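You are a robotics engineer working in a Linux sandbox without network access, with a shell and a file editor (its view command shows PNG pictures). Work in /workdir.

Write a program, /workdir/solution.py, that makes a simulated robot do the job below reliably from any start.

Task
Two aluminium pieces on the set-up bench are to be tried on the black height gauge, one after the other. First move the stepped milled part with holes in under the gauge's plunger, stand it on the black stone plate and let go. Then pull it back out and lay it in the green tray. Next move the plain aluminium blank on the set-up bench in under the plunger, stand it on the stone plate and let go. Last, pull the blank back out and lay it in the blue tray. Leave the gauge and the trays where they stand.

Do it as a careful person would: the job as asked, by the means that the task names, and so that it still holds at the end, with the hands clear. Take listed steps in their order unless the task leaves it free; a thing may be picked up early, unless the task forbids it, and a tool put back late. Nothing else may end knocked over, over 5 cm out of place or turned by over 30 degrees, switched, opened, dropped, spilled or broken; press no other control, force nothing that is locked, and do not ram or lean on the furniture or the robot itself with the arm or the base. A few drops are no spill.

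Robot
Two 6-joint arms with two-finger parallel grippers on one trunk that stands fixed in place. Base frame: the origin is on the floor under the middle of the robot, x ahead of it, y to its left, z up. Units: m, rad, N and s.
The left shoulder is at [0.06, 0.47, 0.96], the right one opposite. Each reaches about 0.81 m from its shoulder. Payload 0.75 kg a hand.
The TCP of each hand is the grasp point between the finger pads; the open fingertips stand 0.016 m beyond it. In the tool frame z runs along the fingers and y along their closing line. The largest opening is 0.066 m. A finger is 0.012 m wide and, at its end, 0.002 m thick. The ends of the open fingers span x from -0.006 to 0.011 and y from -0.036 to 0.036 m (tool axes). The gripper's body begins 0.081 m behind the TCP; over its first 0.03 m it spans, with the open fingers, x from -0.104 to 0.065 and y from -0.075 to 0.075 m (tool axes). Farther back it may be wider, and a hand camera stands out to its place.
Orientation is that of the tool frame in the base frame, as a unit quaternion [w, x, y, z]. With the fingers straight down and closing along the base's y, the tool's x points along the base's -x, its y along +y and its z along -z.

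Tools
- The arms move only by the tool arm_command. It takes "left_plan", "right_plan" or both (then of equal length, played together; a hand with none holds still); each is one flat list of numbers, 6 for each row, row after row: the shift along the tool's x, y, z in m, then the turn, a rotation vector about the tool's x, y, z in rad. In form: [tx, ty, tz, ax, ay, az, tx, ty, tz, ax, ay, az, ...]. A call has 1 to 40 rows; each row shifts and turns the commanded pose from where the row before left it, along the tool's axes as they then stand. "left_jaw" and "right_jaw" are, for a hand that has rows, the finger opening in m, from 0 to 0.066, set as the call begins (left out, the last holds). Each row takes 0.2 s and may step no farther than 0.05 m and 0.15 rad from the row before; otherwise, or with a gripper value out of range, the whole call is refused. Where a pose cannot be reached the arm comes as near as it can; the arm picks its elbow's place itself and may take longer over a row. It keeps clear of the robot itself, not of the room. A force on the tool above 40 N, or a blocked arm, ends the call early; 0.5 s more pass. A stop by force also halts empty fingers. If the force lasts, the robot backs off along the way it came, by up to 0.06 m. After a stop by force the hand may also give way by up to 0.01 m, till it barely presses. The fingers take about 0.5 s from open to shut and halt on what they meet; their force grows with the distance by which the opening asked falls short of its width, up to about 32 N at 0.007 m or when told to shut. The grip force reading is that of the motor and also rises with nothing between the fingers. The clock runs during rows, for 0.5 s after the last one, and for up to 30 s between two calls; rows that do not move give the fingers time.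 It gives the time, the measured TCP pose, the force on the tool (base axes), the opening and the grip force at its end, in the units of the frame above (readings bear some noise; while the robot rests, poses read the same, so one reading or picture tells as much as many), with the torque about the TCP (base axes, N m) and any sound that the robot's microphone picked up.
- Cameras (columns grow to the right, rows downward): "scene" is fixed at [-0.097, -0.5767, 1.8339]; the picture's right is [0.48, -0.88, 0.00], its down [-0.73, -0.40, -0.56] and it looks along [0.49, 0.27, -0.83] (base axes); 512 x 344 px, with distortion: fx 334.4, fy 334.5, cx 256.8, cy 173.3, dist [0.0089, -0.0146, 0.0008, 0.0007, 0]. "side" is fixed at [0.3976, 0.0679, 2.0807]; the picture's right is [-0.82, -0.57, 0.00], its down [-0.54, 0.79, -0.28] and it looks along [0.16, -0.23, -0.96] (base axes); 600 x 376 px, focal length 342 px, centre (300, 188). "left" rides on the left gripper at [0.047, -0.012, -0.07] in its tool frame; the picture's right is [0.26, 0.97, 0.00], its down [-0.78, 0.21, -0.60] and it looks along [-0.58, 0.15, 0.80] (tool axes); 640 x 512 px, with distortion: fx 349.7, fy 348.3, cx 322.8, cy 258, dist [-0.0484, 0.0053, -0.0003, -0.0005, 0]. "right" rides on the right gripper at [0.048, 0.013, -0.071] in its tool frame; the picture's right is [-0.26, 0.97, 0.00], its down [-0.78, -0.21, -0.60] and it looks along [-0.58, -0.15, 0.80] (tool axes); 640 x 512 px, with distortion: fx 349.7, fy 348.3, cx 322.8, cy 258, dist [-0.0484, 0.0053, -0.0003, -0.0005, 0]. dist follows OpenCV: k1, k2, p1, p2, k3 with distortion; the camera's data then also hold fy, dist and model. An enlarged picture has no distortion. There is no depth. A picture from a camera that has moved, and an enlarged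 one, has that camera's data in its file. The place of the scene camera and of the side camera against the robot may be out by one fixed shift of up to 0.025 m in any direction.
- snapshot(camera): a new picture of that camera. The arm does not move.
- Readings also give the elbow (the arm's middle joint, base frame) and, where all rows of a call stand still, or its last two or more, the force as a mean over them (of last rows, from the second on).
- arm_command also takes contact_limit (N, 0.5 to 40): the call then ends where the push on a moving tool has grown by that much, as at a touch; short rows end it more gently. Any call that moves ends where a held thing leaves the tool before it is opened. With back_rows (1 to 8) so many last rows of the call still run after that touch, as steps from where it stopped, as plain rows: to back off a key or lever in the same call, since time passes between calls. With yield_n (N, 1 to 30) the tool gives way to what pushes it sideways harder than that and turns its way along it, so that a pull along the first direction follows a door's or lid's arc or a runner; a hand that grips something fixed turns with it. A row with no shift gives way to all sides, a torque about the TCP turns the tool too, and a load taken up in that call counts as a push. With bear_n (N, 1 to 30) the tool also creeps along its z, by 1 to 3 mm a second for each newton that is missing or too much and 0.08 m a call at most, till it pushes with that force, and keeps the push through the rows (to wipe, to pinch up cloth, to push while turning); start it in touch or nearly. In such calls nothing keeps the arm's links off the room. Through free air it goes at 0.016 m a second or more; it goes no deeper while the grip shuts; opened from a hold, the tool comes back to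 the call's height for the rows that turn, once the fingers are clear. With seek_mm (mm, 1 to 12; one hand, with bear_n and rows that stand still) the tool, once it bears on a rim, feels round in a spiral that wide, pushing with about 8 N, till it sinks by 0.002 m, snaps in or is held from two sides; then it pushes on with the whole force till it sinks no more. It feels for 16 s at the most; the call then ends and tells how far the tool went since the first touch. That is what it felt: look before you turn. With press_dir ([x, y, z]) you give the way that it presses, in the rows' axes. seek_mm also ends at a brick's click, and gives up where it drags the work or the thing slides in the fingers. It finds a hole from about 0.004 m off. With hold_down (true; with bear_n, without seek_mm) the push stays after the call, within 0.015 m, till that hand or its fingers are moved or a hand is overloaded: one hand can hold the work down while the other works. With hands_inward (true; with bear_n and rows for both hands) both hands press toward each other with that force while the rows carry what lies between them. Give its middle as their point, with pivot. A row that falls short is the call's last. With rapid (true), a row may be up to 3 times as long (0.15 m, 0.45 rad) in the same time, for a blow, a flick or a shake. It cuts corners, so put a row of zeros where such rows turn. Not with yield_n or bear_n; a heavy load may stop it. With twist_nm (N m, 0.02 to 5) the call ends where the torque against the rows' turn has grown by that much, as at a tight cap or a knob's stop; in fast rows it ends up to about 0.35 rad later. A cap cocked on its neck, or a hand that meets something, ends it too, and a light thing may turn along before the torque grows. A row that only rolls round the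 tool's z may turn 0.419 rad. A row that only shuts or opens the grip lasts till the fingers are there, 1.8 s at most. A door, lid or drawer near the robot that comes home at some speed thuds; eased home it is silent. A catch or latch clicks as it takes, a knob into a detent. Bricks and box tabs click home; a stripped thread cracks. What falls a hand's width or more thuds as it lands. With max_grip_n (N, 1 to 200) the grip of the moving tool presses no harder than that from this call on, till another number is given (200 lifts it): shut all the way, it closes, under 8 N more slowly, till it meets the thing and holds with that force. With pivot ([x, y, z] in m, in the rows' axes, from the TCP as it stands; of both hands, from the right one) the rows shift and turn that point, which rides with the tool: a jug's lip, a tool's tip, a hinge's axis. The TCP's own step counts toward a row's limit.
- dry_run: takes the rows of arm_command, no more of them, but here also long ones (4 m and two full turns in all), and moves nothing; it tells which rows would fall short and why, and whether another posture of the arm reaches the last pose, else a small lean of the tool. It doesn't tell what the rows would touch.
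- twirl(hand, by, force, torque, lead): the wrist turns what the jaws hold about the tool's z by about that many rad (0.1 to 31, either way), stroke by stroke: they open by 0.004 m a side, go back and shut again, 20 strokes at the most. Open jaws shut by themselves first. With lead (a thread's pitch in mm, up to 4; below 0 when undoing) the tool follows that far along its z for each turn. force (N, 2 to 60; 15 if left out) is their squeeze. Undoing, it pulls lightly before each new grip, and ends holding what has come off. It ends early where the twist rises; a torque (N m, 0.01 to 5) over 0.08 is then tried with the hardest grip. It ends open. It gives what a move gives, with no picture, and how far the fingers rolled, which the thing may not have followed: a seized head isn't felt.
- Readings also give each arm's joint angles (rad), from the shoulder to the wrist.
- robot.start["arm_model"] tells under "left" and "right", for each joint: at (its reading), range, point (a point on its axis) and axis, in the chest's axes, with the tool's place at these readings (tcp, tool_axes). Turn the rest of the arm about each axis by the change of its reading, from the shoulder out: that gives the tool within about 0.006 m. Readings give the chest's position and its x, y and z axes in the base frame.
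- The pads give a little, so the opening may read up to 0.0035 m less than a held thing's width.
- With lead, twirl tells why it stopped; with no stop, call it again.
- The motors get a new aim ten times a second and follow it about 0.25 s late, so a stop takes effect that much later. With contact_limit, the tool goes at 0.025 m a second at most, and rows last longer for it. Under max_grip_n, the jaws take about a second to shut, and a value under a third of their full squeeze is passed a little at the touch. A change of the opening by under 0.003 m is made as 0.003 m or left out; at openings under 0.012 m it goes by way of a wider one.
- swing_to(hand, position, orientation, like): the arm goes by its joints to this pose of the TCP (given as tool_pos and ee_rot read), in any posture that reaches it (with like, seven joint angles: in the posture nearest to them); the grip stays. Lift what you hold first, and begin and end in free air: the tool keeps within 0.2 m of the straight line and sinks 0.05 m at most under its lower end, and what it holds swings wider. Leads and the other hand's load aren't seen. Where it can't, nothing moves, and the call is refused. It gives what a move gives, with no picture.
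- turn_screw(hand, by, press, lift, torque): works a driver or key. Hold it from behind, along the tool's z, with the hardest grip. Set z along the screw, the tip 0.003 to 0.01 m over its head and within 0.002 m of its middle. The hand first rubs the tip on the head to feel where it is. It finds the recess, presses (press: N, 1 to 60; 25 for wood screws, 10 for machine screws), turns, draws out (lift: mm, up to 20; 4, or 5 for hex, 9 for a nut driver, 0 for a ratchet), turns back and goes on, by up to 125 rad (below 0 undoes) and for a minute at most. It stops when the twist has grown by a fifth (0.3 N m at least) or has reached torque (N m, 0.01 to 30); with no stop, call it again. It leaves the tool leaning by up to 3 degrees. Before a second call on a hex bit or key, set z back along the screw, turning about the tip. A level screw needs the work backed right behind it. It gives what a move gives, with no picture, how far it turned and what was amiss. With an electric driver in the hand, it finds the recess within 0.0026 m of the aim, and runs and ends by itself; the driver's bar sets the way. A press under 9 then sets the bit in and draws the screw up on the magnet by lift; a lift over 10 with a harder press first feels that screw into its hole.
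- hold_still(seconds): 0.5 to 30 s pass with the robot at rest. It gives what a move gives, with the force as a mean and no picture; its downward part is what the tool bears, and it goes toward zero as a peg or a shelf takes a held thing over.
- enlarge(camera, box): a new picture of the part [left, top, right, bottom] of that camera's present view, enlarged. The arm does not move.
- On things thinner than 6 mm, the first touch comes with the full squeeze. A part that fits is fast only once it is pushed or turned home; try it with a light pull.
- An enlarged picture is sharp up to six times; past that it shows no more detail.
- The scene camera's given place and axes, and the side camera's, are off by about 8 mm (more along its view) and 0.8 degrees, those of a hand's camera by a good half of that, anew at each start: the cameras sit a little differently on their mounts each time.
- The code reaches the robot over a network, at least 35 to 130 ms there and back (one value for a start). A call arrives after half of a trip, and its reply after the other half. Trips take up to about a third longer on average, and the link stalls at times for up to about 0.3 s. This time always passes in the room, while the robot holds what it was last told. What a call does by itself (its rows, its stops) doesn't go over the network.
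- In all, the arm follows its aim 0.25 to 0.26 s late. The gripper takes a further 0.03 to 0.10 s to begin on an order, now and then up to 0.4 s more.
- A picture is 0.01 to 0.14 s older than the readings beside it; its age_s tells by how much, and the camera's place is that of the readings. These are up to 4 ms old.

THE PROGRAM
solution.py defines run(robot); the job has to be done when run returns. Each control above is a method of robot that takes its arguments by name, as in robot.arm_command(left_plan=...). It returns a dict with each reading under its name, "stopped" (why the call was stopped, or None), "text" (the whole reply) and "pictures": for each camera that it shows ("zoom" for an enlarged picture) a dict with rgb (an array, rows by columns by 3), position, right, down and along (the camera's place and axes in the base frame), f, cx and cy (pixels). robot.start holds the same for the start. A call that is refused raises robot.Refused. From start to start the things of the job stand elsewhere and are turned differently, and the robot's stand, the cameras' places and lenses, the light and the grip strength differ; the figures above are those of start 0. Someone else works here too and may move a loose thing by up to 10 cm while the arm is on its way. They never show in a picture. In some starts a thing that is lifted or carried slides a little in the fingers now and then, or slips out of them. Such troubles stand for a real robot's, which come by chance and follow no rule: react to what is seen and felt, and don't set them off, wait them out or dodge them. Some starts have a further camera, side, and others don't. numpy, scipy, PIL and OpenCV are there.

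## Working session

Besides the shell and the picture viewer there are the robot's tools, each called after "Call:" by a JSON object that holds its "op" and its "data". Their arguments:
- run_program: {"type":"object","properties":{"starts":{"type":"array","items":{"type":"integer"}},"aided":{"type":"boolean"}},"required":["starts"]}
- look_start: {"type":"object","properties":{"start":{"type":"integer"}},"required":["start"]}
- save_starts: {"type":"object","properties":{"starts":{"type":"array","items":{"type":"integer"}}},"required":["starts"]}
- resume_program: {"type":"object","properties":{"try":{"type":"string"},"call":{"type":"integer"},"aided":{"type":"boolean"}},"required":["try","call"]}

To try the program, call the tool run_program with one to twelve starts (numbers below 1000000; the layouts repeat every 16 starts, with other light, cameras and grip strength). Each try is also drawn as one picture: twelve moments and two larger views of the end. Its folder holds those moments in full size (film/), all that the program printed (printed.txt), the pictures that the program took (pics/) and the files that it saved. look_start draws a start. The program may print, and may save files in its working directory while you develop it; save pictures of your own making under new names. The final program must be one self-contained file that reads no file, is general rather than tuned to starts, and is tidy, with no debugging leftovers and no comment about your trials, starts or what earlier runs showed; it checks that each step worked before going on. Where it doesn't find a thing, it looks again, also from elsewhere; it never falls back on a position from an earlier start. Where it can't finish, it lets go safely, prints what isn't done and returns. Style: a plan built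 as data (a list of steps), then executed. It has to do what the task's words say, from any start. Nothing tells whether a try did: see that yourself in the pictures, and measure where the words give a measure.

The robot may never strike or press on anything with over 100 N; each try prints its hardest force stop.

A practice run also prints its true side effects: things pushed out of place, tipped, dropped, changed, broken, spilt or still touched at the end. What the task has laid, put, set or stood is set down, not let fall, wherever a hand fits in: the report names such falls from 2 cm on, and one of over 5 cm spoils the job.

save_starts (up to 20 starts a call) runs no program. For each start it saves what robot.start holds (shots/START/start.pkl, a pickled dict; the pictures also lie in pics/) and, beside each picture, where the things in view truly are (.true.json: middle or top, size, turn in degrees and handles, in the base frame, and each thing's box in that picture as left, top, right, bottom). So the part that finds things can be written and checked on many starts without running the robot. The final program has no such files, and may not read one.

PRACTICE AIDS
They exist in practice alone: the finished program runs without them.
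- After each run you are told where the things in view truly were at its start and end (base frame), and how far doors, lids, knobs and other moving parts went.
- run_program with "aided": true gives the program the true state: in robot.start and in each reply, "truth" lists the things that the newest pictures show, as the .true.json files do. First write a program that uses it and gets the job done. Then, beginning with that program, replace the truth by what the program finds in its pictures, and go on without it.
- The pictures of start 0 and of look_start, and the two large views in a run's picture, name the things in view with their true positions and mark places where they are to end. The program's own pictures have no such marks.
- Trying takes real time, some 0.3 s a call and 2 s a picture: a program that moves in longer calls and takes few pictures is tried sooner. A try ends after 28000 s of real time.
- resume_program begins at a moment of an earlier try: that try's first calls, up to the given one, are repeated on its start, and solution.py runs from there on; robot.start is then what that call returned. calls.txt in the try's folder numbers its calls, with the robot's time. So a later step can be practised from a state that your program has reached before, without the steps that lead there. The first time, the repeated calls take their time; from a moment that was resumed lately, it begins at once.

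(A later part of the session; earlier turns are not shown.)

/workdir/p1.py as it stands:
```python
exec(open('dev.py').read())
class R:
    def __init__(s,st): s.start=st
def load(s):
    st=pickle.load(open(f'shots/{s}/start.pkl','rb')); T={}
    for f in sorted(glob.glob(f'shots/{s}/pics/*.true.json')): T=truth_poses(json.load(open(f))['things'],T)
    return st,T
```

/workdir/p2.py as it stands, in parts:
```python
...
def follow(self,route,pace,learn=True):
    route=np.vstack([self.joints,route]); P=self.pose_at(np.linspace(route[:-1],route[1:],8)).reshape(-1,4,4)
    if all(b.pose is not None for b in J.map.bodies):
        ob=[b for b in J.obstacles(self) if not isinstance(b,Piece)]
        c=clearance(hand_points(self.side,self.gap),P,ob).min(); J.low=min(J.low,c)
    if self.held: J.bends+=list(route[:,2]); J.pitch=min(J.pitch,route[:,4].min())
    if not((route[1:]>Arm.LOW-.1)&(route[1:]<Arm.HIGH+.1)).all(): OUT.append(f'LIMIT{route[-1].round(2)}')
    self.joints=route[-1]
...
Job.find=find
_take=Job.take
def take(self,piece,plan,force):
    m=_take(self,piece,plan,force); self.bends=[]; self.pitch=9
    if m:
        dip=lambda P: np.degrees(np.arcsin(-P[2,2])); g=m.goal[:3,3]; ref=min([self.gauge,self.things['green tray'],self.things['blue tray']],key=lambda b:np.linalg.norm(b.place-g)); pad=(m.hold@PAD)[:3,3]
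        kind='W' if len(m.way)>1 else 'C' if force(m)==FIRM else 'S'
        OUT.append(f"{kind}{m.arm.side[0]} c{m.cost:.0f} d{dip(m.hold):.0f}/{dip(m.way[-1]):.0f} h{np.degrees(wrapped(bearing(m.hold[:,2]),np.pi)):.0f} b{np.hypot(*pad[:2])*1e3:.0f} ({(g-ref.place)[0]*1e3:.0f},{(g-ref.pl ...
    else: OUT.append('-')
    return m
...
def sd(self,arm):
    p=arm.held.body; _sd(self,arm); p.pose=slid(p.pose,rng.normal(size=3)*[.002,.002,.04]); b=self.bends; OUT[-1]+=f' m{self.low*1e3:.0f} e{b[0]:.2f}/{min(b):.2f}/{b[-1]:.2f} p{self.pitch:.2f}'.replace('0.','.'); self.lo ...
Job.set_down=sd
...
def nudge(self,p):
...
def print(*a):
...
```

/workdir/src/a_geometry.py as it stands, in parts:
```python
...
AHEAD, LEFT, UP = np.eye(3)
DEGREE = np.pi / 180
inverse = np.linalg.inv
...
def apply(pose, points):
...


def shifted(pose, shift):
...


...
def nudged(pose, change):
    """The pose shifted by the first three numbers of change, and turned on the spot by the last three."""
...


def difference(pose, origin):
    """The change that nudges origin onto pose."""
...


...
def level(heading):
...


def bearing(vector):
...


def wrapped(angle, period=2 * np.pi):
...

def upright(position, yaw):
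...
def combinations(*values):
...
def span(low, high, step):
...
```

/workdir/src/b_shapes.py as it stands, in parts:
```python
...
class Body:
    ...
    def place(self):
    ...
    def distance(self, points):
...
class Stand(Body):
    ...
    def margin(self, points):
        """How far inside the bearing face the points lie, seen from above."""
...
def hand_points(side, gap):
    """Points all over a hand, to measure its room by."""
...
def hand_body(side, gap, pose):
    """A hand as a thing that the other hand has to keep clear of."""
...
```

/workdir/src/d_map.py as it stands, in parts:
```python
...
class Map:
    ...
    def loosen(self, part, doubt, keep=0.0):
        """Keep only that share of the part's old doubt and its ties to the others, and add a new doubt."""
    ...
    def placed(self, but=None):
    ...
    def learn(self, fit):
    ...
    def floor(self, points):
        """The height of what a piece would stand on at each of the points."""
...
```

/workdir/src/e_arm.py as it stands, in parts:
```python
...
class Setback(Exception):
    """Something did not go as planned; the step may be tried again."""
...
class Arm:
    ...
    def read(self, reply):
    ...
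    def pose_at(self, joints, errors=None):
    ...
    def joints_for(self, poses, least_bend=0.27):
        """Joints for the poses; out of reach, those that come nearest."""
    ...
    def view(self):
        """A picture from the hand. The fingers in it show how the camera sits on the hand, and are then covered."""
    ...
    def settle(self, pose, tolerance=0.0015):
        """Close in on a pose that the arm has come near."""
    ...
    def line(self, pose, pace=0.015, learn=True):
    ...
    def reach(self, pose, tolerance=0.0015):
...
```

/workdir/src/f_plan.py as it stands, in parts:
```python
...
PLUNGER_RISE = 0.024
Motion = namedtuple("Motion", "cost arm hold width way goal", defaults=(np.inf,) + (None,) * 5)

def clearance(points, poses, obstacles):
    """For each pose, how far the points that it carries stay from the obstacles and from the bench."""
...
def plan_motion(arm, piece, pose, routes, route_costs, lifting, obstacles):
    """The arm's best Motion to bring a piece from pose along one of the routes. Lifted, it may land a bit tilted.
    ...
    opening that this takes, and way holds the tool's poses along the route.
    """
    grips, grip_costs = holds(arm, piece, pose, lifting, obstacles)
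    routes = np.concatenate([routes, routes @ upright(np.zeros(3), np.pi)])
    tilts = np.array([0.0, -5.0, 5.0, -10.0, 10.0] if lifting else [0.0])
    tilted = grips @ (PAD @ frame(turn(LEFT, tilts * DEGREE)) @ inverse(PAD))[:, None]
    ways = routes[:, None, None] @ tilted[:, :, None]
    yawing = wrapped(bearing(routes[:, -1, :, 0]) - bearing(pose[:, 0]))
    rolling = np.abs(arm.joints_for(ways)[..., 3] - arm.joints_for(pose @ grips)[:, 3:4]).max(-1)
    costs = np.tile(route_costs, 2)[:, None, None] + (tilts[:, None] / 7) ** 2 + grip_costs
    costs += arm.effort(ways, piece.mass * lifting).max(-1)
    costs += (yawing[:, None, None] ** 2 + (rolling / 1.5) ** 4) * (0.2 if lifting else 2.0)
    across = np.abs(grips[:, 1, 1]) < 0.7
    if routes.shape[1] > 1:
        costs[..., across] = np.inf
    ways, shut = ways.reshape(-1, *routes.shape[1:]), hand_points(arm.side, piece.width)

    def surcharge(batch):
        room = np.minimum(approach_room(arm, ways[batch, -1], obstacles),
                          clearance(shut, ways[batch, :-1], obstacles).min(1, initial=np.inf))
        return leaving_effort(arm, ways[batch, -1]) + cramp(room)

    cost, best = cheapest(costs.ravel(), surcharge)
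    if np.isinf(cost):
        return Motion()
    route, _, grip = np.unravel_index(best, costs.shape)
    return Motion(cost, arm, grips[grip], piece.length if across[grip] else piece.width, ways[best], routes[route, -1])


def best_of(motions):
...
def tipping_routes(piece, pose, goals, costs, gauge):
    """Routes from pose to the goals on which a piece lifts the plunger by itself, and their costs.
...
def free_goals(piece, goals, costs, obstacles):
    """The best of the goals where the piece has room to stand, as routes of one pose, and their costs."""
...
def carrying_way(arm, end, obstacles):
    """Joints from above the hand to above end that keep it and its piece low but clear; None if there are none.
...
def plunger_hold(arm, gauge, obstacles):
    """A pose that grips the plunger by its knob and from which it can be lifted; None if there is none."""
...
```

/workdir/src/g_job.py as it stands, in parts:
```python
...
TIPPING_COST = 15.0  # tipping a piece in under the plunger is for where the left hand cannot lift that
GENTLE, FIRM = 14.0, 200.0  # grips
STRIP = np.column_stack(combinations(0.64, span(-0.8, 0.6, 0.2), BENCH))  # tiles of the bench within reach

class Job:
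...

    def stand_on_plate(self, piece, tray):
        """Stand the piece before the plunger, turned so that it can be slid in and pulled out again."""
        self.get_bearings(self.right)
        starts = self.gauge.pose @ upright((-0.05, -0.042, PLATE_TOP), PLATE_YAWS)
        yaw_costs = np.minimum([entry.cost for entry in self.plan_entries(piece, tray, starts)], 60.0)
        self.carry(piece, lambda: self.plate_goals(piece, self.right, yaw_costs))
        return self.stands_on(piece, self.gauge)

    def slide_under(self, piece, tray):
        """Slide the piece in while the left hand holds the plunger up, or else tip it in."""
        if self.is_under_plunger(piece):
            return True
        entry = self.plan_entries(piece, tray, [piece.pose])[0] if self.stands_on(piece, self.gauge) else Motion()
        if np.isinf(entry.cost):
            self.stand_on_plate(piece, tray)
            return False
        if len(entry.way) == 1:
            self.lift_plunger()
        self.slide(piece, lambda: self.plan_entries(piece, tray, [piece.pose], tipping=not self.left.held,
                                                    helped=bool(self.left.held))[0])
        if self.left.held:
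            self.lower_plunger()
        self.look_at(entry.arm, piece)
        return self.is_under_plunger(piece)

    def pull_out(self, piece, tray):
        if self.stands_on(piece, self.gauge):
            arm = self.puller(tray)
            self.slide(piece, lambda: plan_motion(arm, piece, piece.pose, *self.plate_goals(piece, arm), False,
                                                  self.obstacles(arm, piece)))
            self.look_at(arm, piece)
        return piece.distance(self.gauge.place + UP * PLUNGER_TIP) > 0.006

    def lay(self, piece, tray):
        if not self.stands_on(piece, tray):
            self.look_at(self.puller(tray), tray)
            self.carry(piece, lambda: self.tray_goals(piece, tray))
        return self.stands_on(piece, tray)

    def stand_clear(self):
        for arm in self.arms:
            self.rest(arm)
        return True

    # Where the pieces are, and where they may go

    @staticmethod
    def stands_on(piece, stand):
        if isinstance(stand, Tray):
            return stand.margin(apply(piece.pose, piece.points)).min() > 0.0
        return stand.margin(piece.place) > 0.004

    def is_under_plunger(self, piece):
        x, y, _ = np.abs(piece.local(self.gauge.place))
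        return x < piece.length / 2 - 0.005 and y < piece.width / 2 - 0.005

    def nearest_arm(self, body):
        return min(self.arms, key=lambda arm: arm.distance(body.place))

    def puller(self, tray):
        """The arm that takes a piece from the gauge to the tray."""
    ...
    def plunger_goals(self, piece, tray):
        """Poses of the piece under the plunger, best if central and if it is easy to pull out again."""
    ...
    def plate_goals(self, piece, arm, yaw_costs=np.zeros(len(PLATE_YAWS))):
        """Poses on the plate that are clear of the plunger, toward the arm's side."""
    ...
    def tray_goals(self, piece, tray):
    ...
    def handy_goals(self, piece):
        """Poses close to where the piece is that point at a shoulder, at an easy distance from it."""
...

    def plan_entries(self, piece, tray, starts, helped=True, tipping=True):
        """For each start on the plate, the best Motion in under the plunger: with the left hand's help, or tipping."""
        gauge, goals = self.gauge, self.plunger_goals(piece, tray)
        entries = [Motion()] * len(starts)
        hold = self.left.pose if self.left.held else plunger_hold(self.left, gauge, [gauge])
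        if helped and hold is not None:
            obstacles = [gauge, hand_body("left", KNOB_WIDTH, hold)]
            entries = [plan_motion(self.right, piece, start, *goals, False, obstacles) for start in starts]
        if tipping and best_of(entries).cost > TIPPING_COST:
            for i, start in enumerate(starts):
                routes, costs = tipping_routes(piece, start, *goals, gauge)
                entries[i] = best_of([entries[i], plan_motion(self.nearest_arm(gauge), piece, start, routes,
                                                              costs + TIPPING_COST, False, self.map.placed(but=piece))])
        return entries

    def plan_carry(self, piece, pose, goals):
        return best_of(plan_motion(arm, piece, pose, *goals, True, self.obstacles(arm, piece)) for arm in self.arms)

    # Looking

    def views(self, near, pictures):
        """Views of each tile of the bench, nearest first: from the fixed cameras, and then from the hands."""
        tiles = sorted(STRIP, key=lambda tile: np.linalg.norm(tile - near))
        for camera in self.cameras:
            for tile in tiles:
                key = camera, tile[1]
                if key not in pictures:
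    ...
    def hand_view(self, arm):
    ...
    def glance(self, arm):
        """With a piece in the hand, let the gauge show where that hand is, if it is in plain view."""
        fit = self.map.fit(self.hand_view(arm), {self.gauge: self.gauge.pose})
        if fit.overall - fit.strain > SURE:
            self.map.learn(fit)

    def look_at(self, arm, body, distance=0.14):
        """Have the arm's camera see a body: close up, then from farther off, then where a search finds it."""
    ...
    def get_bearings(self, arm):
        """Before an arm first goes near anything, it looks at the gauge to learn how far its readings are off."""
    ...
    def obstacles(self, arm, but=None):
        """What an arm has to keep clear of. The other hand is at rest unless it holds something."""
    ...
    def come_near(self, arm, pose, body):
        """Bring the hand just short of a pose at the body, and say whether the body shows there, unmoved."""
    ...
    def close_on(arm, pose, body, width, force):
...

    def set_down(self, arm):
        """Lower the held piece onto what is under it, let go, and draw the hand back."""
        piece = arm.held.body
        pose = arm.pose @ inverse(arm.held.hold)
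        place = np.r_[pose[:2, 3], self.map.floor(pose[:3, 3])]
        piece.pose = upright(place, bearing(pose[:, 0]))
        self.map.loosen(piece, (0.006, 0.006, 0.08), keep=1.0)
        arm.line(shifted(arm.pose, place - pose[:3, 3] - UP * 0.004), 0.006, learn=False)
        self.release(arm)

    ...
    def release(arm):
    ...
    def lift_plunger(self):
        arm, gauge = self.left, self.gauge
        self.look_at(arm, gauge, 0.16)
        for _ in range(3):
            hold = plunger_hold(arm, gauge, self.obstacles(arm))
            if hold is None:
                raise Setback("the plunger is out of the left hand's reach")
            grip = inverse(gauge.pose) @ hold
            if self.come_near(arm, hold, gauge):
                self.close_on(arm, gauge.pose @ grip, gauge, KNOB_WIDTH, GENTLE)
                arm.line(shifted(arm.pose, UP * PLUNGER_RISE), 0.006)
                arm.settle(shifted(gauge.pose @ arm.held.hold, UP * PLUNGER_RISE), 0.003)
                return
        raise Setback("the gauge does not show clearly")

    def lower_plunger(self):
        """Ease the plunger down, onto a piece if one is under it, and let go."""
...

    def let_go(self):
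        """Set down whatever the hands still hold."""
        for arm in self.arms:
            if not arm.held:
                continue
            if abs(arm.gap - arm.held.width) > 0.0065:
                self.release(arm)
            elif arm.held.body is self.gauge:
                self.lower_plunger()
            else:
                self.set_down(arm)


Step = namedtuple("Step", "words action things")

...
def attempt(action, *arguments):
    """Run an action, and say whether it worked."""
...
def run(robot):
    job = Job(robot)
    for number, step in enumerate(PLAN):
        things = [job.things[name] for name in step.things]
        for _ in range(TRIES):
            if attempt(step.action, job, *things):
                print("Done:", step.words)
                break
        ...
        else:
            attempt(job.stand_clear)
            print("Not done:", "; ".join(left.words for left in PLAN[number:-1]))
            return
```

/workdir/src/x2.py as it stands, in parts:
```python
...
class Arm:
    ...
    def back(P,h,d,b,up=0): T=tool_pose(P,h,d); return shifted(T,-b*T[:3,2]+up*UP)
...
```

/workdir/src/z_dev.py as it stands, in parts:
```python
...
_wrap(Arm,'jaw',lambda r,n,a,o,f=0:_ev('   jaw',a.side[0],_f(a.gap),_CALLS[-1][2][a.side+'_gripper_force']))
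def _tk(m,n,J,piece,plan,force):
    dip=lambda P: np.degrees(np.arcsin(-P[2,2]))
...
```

```bash
cd /workdir; cat > ed.py <<'E'
def sub(f,a,b,n=1):
    s=open(f).read(); assert s.count(a)>=1,(f,a); s=s.replace(a,b) if n==0 else s.replace(a,b,n); open(f,'w').write(s)
def between(f,a,b,new):
    s=open(f).read(); i=s.index(a); j=s.index(b,i) if b else len(s); open(f,'w').write(s[:i]+new+s[j:])
A,B,C,M,E_,F,G,Z=['src/'+n+'.py' for n in 'a_geometry b_shapes c_vision d_map e_arm f_plan g_job z_dev'.split()]
E
python3 - <<'E'
from ed import *
sub(F,'"cost arm hold width way goal", defaults=(np.inf,) + (None,) * 5','"cost arm lifting hold width way goal", defaults=(np.inf,) + (None,) * 6')
sub(F,"    rolling = np.abs(arm.joints_for(ways)[..., 3] - arm.joints_for(pose @ grips)[:, 3:4]).max(-1)\n","    rolling = np.abs(arm.joints_for(ways) - arm.joints_for(pose @ grips)[:, None])[..., 3::2].max((-1, -2))\n")
sub(F,"    return Motion(cost, arm, grips[grip], piece.length if across[grip] else piece.width, ways[best], routes[route, -1])","    width = piece.length if across[grip] else piece.width\n    return Motion(cost, arm, lifting, grips[grip], width, ways[best], routes[route, -1])")
sub(G,"GENTLE, FIRM = 14.0, 200.0  # grips\n","")
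between(G,"    def stand_on_plate","    def stand_clear",'''    def stand_on_plate(self, piece, tray):
        """Stand the piece before the plunger, turned so that it can be slid in and pulled out again."""
        self.get_bearings(self.right)
        goals = self.plunger_goals(piece, tray)
        starts = self.gauge.pose @ upright((-0.05, -0.042, PLATE_TOP), PLATE_YAWS)
        costs = np.minimum([self.helped_entry(piece, start, goals).cost for start in starts], 60.0)
        if costs.min() > TIPPING_COST:
            costs = np.minimum(costs, [self.tipped_entry(piece, start, goals).cost for start in starts])
        self.carry(piece, lambda: self.plate_goals(piece, self.right, costs))
        return self.stands_on(piece, self.gauge)

    def slide_under(self, piece, tray):
        """Slide the piece in while the left hand holds the plunger up; where that cannot be done, tip it in."""
        def plan(entry):
            return entry(piece, piece.pose, self.plunger_goals(piece, tray))

        if self.is_under_plunger(piece):
            return True
        helped, tipped = plan(self.helped_entry).cost, plan(self.tipped_entry).cost
        if not self.stands_on(piece, self.gauge) or np.isinf(min(helped, tipped)):
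            self.stand_on_plate(piece, tray)
            raise Setback(f"the {piece.name} had to be stood before the plunger again")
        if helped < tipped:
            self.lift_plunger()
        arm = self.move(piece, lambda: plan(self.helped_entry if helped < tipped else self.tipped_entry)).arm
        self.let_go()
        self.look_at(arm or self.right, piece)
        return self.is_under_plunger(piece)

    def pull_out(self, piece, tray):
        def plan(arm):
            goals = self.plate_goals(piece, arm)
            return plan_motion(arm, piece, piece.pose, *goals, False, self.obstacles(arm, piece))

        if not self.is_clear_of_plunger(piece):
            arm = self.puller(tray)
            self.move(piece, lambda: plan(arm) if plan(arm).arm else best_of(map(plan, self.arms)))
            self.look_at(arm, piece)
        return self.is_clear_of_plunger(piece)

    def lay(self, piece, tray):
        if not self.stands_on(piece, tray) and self.pull_out(piece, tray):
            self.look_at(self.puller(tray), tray)
            self.carry(piece, lambda: self.tray_goals(piece, tray))
        return self.stands_on(piece, tray)

''')
sub(G,"    def nearest_arm","""    def is_clear_of_plunger(self, piece):
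        return piece.distance(self.gauge.place + UP * PLUNGER_TIP) > 0.008

    def nearest_arm""")
between(G,"    def plan_entries","    # Looking",'''    def helped_entry(self, piece, pose, goals):
        """The right hand's best Motion in under the plunger, with the left hand holding that up."""
        hold = self.left.pose if self.left.held else plunger_hold(self.left, self.gauge, [self.gauge])
        if hold is None:
            return Motion()
        return plan_motion(self.right, piece, pose, *goals, False, [self.gauge, hand_body("left", KNOB_WIDTH, hold)])

    def tipped_entry(self, piece, pose, goals):
        """The best Motion in under the plunger for one hand alone."""
        routes, costs = tipping_routes(piece, pose, *goals, self.gauge)
        arm = self.nearest_arm(self.gauge)
        return plan_motion(arm, piece, pose, routes, costs + TIPPING_COST, False, self.obstacles(arm, piece))

    def best_motion(self, piece, pose, goals, lifting=True):
        return best_of(plan_motion(arm, piece, pose, *goals, lifting, self.obstacles(arm, piece)) for arm in self.arms)

''')
between(G,"    def take(","    def set_down",'''    def move(self, piece, plan):
        """Look at the piece, grip it, carry out the Motion that plan() gives then, let go, and return that Motion."""
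        self.look_at(plan().arm or self.nearest_arm(piece), piece)
        for _ in range(4):
            motion = plan()
            if motion.arm is None:
                return motion
            if self.come_near(motion.arm, piece.pose @ motion.hold, piece):
                self.close_on(motion.arm, piece.pose @ motion.hold, piece, motion.width, 200.0)
                (self.lift_over if motion.lifting else self.slide)(motion.arm, motion.way)
                self.set_down(motion.arm)
                return motion
        raise Setback(f"the {piece.name} does not keep its place")

    def slide(self, arm, way):
        """Slide the held piece along the way, with a glance at the gauge when half way."""
        if len(way) == 1:
            way = [nudged(arm.pose, difference(way[0], arm.pose) / 2), way[0]]
        for i, pose in enumerate(way, 1):
            arm.line(pose, 0.008)
            if i == len(way) // 2:
                self.glance(arm)
                arm.settle(pose, 0.003)
        arm.settle(way[-1], 0.002)

    def lift_over(self, arm, way):
        route = carrying_way(arm, way[-1], self.obstacles(arm, arm.held.body))
        if route is None:
            raise Setback(f"there is no free way for the {arm.held.body.name}")
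        arm.reach(arm.pose_at(route[0]), 0.003)
        for part in np.array_split(route[1:], len(route) // 7 + 1):
            arm.follow(part, 0.016)
        self.glance(arm)
        arm.reach(shifted(way[-1], UP * 0.006), 0.0025)

    def carry(self, piece, goals):
        """Carry the piece to one of goals(); where that is hard or cannot be done, first to a handier pose."""
        def plan():
            nonlocal direct
            wanted = goals()
            direct = self.best_motion(piece, piece.pose, wanted)
            if direct.cost < wanted[1].min(initial=np.inf) + 6:
                return direct
            handy = self.handy_goals(piece)
            detour = best_of(self.best_motion(piece, piece.pose, handy, lifting) for lifting in (True, False))
            onward = self.best_motion(piece, detour.goal, wanted) if detour.arm else Motion()
            return direct if direct.cost < detour.cost + onward.cost + 3 * detours else detour

        direct = None
        for detours in range(5):
            motion = self.move(piece, plan)
            if motion.arm is None:
                self.nudge(piece)
                continue
            self.look_at(motion.arm, piece)
            if motion is direct:
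                return
        raise Setback(f"the {piece.name} cannot be turned so that a hand can carry it")

''')
sub(G,"KNOB_WIDTH, GENTLE)","KNOB_WIDTH, 14.0)")
sub(G,'''        fit = self.map.fit(self.hand_view(arm), {self.gauge: self.gauge.pose})
        if fit.overall - fit.strain > SURE:
            self.map.learn(fit)
''','''        if self.gauge.margin(arm.pose[:3, 3]) > -0.04:
            fit = self.map.fit(self.hand_view(arm), {self.gauge: self.gauge.pose})
            if fit.overall - fit.strain > SURE:
                self.map.learn(fit)
''')
sub(G,'"""With a piece in the hand, let the gauge show where that hand is, if it is in plain view."""','"""Where a hand has brought a piece near the gauge, let the gauge show where that hand is."""')
between(G,"    def set_down","    @staticmethod\n    def release",'''    def note_place(self, arm, doubt):
        """Put the held piece on the map, upright on what is under the hand, and say how high above that it is."""
        piece = arm.held.body
        pose = arm.pose @ inverse(arm.held.hold)
        piece.pose = upright(np.r_[pose[:2, 3], self.map.floor(pose[:3, 3])], bearing(pose[:, 0]))
        self.map.loosen(piece, doubt * np.array([1.0, 1.0, 14.0]), keep=1.0)
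        return pose[2, 3] - piece.place[2]

    def set_down(self, arm):
        """Lower the held piece onto what is under it, let go, and draw the hand back."""
        arm.line(shifted(arm.pose, -UP * (self.note_place(arm, 0.006) + 0.004)), 0.006, learn=False)
        self.release(arm)

    def put_by(self, arm):
        """Bring the held piece, upright, over the nearest spot that has room for it, and set it down."""
        piece, steps = arm.held.body, span(-0.06, 0.06, 0.01)
        height = self.note_place(arm, 0.0)
        places = piece.place + np.column_stack(combinations(steps, steps, 0.0))
        costs = np.linalg.norm(places - piece.place, axis=1) / 0.003
        floors = self.map.floor(places[:, None] + level(span(0, 315, 45) * DEGREE) * 0.012)
        costs[(floors != piece.place[2]).any(1)] = np.inf
        goals = free_goals(piece, upright(places, piece.yaw), costs, self.map.placed(but=piece))[0]
        if len(goals):
            arm.line(shifted(goals[0, 0] @ arm.held.hold, UP * np.clip(height, 0.0, 0.06)), 0.008)
        self.set_down(arm)

''')
between(G,"    def let_go","Step = namedtuple",'''    def let_go(self):
        """Set down whatever the hands still hold."""
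        for arm in self.arms:
            if arm.held and arm.held.body is self.gauge:
                self.lower_plunger()
            elif arm.held and abs(arm.gap - arm.held.width) < 0.0065:
                self.put_by(arm)
            elif arm.held:
                self.note_place(arm, 0.02)
                self.release(arm)
        return True


''')
between(G,"        for _ in range(TRIES):",'            print("Not done:"','''        if any(attempt(job.let_go) and attempt(step.action, job, *things) for _ in range(TRIES)):
            print("Done:", step.words)
        else:
            any(attempt(job.let_go) for _ in range(TRIES))
            attempt(job.stand_clear)
''')
between(Z,"def _tk(","_gl=Job",'''def _desc(m,J):
    dip=lambda P: np.degrees(np.arcsin(-P[2,2])); g=m.goal[:3,3]; ref=min([J.gauge,J.things['green tray'],J.things['blue tray']],key=lambda b:np.linalg.norm(b.place-g))
    return f"{'W' if len(m.way)>1 else 'C' if m.lifting else 'S'}{m.arm.side[0]} c{m.cost:.0f} d{dip(m.hold):.0f}/{dip(m.way[-1]):.0f} h{np.degrees(wrapped(bearing(m.hold[:,2]),np.pi)):.0f} b{np.hypot(*(m.hold@PAD)[:2,3])*1e3:.0f} {ref.name[:2]}({_f((g-ref.place)[:2])};{np.degrees(wrapped(bearing(m.goal[:,0]),np.pi)):.0f})"
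_mv=Job.move
def _m(J,piece,plan):
    last=[None]
    def p():
        m=plan(); d=_desc(m,J) if m.arm else 'none'
        _ev('PLAN',piece.name[:6],d); return m
    return _mv(J,piece,p)
Job.move=_m
''')
between('p2.py',"_take=Job.take","_sd=Job",'''_mv=Job.move
def mv(self,piece,plan):
    m=_mv(self,piece,plan)
    dip=lambda P: np.degrees(np.arcsin(-P[2,2]))
    if m.arm:
        g=m.goal[:3,3]; ref=min([self.gauge,self.things['green tray'],self.things['blue tray']],key=lambda b:np.linalg.norm(b.place-g)); pad=(m.hold@PAD)[:3,3]
        OUT.append(f"{'W' if len(m.way)>1 else 'C' if m.lifting else 'S'}{m.arm.side[0]} c{m.cost:.0f} d{dip(m.hold):.0f}/{dip(m.way[-1]):.0f} h{np.degrees(wrapped(bearing(m.hold[:,2]),np.pi)):.0f} b{np.hypot(*pad[:2])*1e3:.0f} ({(g-ref.place)[0]*1e3:.0f},{(g-ref.place)[1]*1e3:.0f};{np.degrees(wrapped(bearing(m.goal[:,0]),np.pi)):.0f})"+self.txt)
    else: OUT.append('-')
    return m
Job.move=mv
''')
sub('p2.py',"OUT[-1]+=f' m{self.low*1e3:.0f} e","self.txt=f' m{self.low*1e3:.0f}{self.who} e")
sub('p2.py',"replace('0.','.'); self.low=1","replace('0.','.'); self.low=1; self.bends=[]; self.pitch=9")
sub('p2.py',"        c=clearance(hand_points(self.side,self.gap),P,ob).min(); J.low=min(J.low,c)\n    if self.held:","""        pts=apply(P,hand_points(self.side,self.gap))
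        for c,who in [(b.distance(pts).min(),b.name[:2]) for b in ob]+[(pts[...,2].min()-BENCH,'be')]:
            if c<J.low and not(self.held and self.held.body is J.gauge): J.low,J.who=c,who+('H' if self.held else '')
    if self.held and self.held.body is not J.gauge:""")
E
export OMP_NUM_THREADS=1 OPENBLAS_NUM_THREADS=1; python3 p2.py 0 1 10 9 15 12 > o1.txt 2>&1 & python3 p2.py 6 7 8 11 13 5 > o2.txt 2>&1; wait; cat o1.txt o2.txt
```

```text
0 [26s] Cr c21 d45/45 h-7 b0 (-44,-34;52) m15gaH e.77/.74/1.39 p.46 | Wr c20 d44/44 h0 b22 (-7,-10;55) m8gaH e1.43/.63/1.21 p.58 | Sr c0 d33/33 h0 b0 (-44,-34;52) m11gaH e1.23/1.23/1.48 p.52 | Cr c15 d25/25 h-90 b5 (-48,-47;-57) m2beH e.92/.33/.36 p.40 | 
       | Cr c18 d35/35 h0 b0 (-44,-34;-15) m17gaH e.81/.79/1.30 p.81 | Wr c17 d38/38 h0 b22 (-6,1;-5) m10gaH e1.31/.79/1.19 p.64 | Sr c0 d28/28 h0 b0 (-44,-34;-15) m10gaH e1.21/1.21/1.36 p.69 | Cr c0 d40/40 h0 b0 (0,0;-30) m16gaH e1.24/1.19/1.30 p.69
1 [16s] Cr c23 d45/45 h0 b0 (-44,-34;60) m15ga e.83/.80/1.11 p.62 | Wr c23 d44/44 h0 b22 (-7,-10;55) m8gaH e1.24/.50/1.02 p.48 | Sl c3 d26/26 h-90 b6 (-44,46;67) m10gaH e.43/.43/.94 p.37 | Cl c2 d35/35 h-90 b0 (0,0;-66) m14gr e.76/.73/1.33 p.56 | 
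       | Cr c18 d45/45 h0 b0 (-44,-42;0) m15gaH e1.66/.99/1.03 p.79 | Wr c18 d36/36 h0 b16 (-6,-1;10) m10gaH e1.25/.63/1.00 p.51 | Sr c1 d28/28 h0 b0 (-52,-34;15) m14ga e1.05/1.05/1.39 p.44 | Cr c0 d45/45 h0 b0 (0,0;-15) m17blH e1.15/1.12/1.23 p.57
10 [10s] Cr c2 d40/40 h0 b0 (-44,-34;67) m15gaH e.84/.82/.93 p.67 | P | Sr c2 d26/26 h0 b0 (0,0;70) m4gaH e1.08/.65/.65 p.61 | Sl c1 d26/26 h-90 b0 (-44,38;75) m16gaH e.70/.70/1.08 p.51 | Cl c1 d40/40 h-90 b0 (0,0;-75) m14gr e.88/.85/1.28 p.63 | 
       | Cr c1 d45/45 h0 b0 (-52,-34;15) m17gaH e1.43/.87/.90 p.70 | P | Sr c1 d26/26 h0 b0 (0,0;15) m15gaH e1.24/.76/.77 p.45 | Sr c1 d26/26 h0 b0 (-52,-34;15) m17ga e.75/.75/1.19 p.53 | Cr c0 d45/45 h0 b0 (0,0;0) m17blH e.88/.85/1.21 p.51
9 [9s] Cr c12 d30/30 h-7 b0 (-60,-50;67) m12bl e.70/.69/.76 p.44 | P | Sr c7 d16/16 h0 b22 (-5,-11;65) m3blH e.90/.35/.36 p.54 | Sl c2 d16/16 h-90 b6 (-44,46;75) m9gaH e1.12/1.12/1.42 p.36 | Cl c1 d45/45 h-90 b0 (0,0;-69) m14gaH e1.05/1.04/1.54 p.51 | 
       | Cr c10 d30/25 h0 b0 (-60,-50;22) m12be e1.33/.78/.81 p.45 | P | Sr c6 d16/16 h0 b22 (-5,-3;25) m18gaH e1.05/.42/.42 p.42 | Sr c5 d16/16 h0 b16 (-52,-42;22) m17ga e.41/.41/.93 p.33 | Cr c4 d25/30 h7 b0 (22,0;0) m8blH e.76/.74/.90 p.34
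15 [11s] Cr c2 d45/45 h0 b0 (-44,-34;67) m15gaH e.83/.80/.91 p.75 | P | Sr c2 d31/31 h0 b5 (0,0;65) m8gaH e1.19/.80/.80 p.55 | Sl c2 d26/26 h-90 b6 (-44,38;75) m16gaH e.66/.66/1.00 p.47 | Cl c2 d35/35 h-90 b0 (0,0;-53) m14gr e.80/.77/1.26 p.69 | 
       | Cr c1 d45/45 h0 b0 (-52,-34;15) m14bl e.96/.92/1.01 p.55 | P | Sr c1 d26/26 h0 b0 (0,0;15) m15gaH e1.27/.89/.89 p.50 | Sr c1 d26/26 h0 b0 (-52,-34;15) m16ga e.89/.89/1.28 p.49 | Cr c0 d45/45 h0 b0 (0,0;0) m17blH e1.03/1.01/1.26 p.46
12 [11s] Cr c3 d30/30 h0 b0 (-44,-34;67) m14be e1.03/.90/.91 p.47 | P | Sr c2 d18/18 h0 b6 (0,0;70) m7gaH e1.06/.58/.59 p.49 | Sl c2 d18/18 h-90 b6 (-44,38;67) m14ga e1.39/1.39/1.66 p.46 | Cl c1 d45/45 h-90 b0 (0,0;-64) m15grH e1.36/1.34/1.45 p.40 | 
       | Cr c2 d35/35 h0 b0 (-52,-42;68) m17gaH e1.01/.89/.92 p.52 | P | Sr c1 d24/24 h0 b6 (0,0;65) m12gaH e1.09/.60/.60 p.44 | Sr c1 d21/21 h0 b11 (-52,-34;75) m12blH e.61/.61/1.03 p.50 | Cr c1 d30/30 h0 b0 (0,-0;60) m8blH e.87/.84/1.27 p.60
6 [9s] Cr c21 d30/30 h-15 b6 (-60,-50;67) m12bl e.77/.72/.75 p.34 | P | Sr c11 d24/24 h0 b22 (-12,-14;50) m14blH e.77/.41/.41 p.33 | Sl c5 d31/31 h-90 b5 (-44,38;37) m5gaH e.89/.89/1.17 p.24 | Cl c3 d40/40 h-90 b6 (0,0;40) m9ga e1.01/.95/1.22 p.55 | 
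       | Cr c16 d30/25 h-8 b0 (-60,-50;68) m12be e.90/.70/.72 p.42 | P | Sr c8 d16/16 h0 b22 (-7,-10;55) m5bl e.93/.40/.40 p.33 | Sr c8 d18/18 h0 b22 (-60,-50;68) m12blH e.40/.40/.85 p.34 | Cr c4 d25/30 h-8 b6 (0,-0;60) m8blH e.75/.73/.89 p.41
7 [13s] Cr c36 d35/30 h-90 b5 (-60,-50;-30) m14bl e1.15/.59/.62 p.21 | Wl c24 d41/41 h0 b22 (-6,1;-5) m6gaH e1.28/.43/1.06 p.29 | Sl c0 d31/31 h0 b0 (-44,46;0) m6gaH e1.09/1.09/1.37 p.56 | Cl c0 d45/45 h0 b0 (0,0;30) m15gr e1.20/1.17/1.24 p.66 | 
       | Cr c36 d35/30 h15 b0 (-60,-50;22) m7bl e.48/.45/.60 p.38 | P | Sr c11 d16/16 h0 b33 (-10,-6;30) m18gaH e.90/.33/.33 p.40 | Sr c11 d16/16 h0 b27 (-60,-50;22) m21ga e.32/.32/.85 p.33 | Cr c6 d25/30 h7 b6 (-44,-0;0) m12beH e.66/.63/1.15 p.40
8 [9s] Cr c11 d30/30 h-7 b0 (-52,-42;67) m12bl e.76/.67/.70 p.45 | P | Sr c6 d16/16 h0 b22 (-3,-5;65) m3blH e.89/.35/.35 p.53 | Sl c2 d16/16 h-90 b6 (-44,46;75) m13ga e1.16/1.16/1.45 p.36 | Cl c1 d45/45 h-90 b0 (0,0;-61) m15grH e1.08/1.05/1.34 p.57 | 
       | Cr c9 d30/25 h0 b0 (-60,-50;22) m12be e1.60/.82/.84 p.46 | P | Sr c5 d16/16 h0 b22 (-5,-3;25) m18gaH e1.11/.48/.48 p.41 | Sr c4 d16/16 h0 b22 (-52,-42;22) m19gaH e.46/.46/.99 p.44 | Cr c3 d25/30 h0 b0 (22,0;0) m8blH e.72/.70/.84 p.45
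11 [12s] Cr c2 d45/45 h0 b0 (-44,-34;75) m15gaH e1.09/1.00/1.03 p.78 | P | Sr c2 d31/31 h0 b0 (0,0;75) m3gaH e1.14/.84/.84 p.75 | Sl c1 d26/26 h-90 b0 (-44,38;75) m16gaH e.70/.70/1.15 p.60 | Cl c1 d45/45 h-90 b0 (0,0;-75) m15grH e.89/.86/1.36 p.66 | 
       | Cr c1 d40/40 h0 b0 (-44,-34;-90) m17gaH e.84/.82/.88 p1.03 | P | Sr c1 d31/31 h0 b0 (0,0;80) m6gaH e.95/.74/.74 p.86 | Sr c0 d28/28 h0 b0 (-44,-34;-90) m8gaH e.67/.67/.99 p.95 | Cr c0 d40/40 h0 b0 (0,0;75) m17blH e.88/.85/1.15 p.97
13 [11s] Cr c2 d45/45 h0 b0 (-44,-34;67) m15gaH e.83/.80/.94 p.75 | P | Sr c2 d31/31 h0 b5 (0,0;65) m8gaH e1.20/.82/.83 p.56 | Sl c2 d24/24 h-90 b6 (-44,38;75) m16gaH e.65/.65/.99 p.46 | Cl c2 d35/35 h-90 b0 (0,0;-77) m14grH e.75/.72/1.54 p.55 | 
       | Cr c3 d30/30 h-7 b0 (-44,-34;90) m12be e.72/.71/.92 p.93 | P | Sr c1 d28/28 h0 b0 (0,0;70) m9gaH e.82/.74/.74 p.72 | Sr c1 d28/28 h0 b0 (-44,-34;90) m10gaH e.73/.73/.76 p.73 | Cr c1 d30/30 h-7 b0 (0,0;75) m8blH e.84/.82/1.12 p.94
5 [13s] Cr c2 d45/45 h0 b0 (-44,-34;82) m15gaH e1.17/.98/1.01 p.88 | P | Sr c2 d31/31 h0 b0 (0,0;80) m2gaH e1.16/.84/.84 p.83 | Sl c1 d28/28 h-90 b0 (-44,38;75) m13ga e.73/.73/1.17 p.61 | Cl c1 d45/45 h-90 b0 (0,0;-88) m15grH e.96/.93/1.45 p.45 | 
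       | Cr c1 d45/45 h0 b0 (-44,-42;0) m15gaH e1.31/1.01/1.04 p.87 | P | Sr c1 d26/26 h0 b0 (0,0;0) m9gaH e1.23/.85/.85 p.85 | Sr c1 d26/26 h0 b0 (-44,-34;-15) m10gaH e.88/.88/.92 p.82 | Cr c0 d35/35 h0 b0 (0,0;-30) m15bl e.87/.85/1.25 p.98
```

```bash
cd /workdir && ls && wc -l src/* && cat mk.sh
```

```text
an1.py
an2.py
an3.py
an4.py
an5.py
cal.pkl
dev.py
ed.py
f1.py
f2.py
f3.py
kin.py
m2.py
meas.py
mk.sh
mkx.py
o1.txt
o2.txt
old
old2
p1.py
p2.py
pics
replay.py
runs
shots
show.py
solution.py
src
start0
summ.py
t1.py
t10.py
t2.py
t3.py
t4.py
t5.py
t6.py
t7.py
t8.py
t9.py
v
  131 src/a_geometry.py
  214 src/b_shapes.py
  220 src/c_vision.py
  136 src/d_map.py
   16 src/e1.py
   24 src/e2.py
  172 src/e_arm.py
  236 src/f_plan.py
  449 src/g_job.py
   55 src/x0.py
   81 src/x1.py
   95 src/x2.py
   64 src/z_dev.py
 1893 total
#!/bin/sh
cd /workdir; cat src/[a-w]_*.py > solution.py; [ "$1" = final ] || cat src/z_dev.py >> solution.py; python3 -c "import ast;ast.parse(open('solution.py').read())"; wc -l solution.py
```

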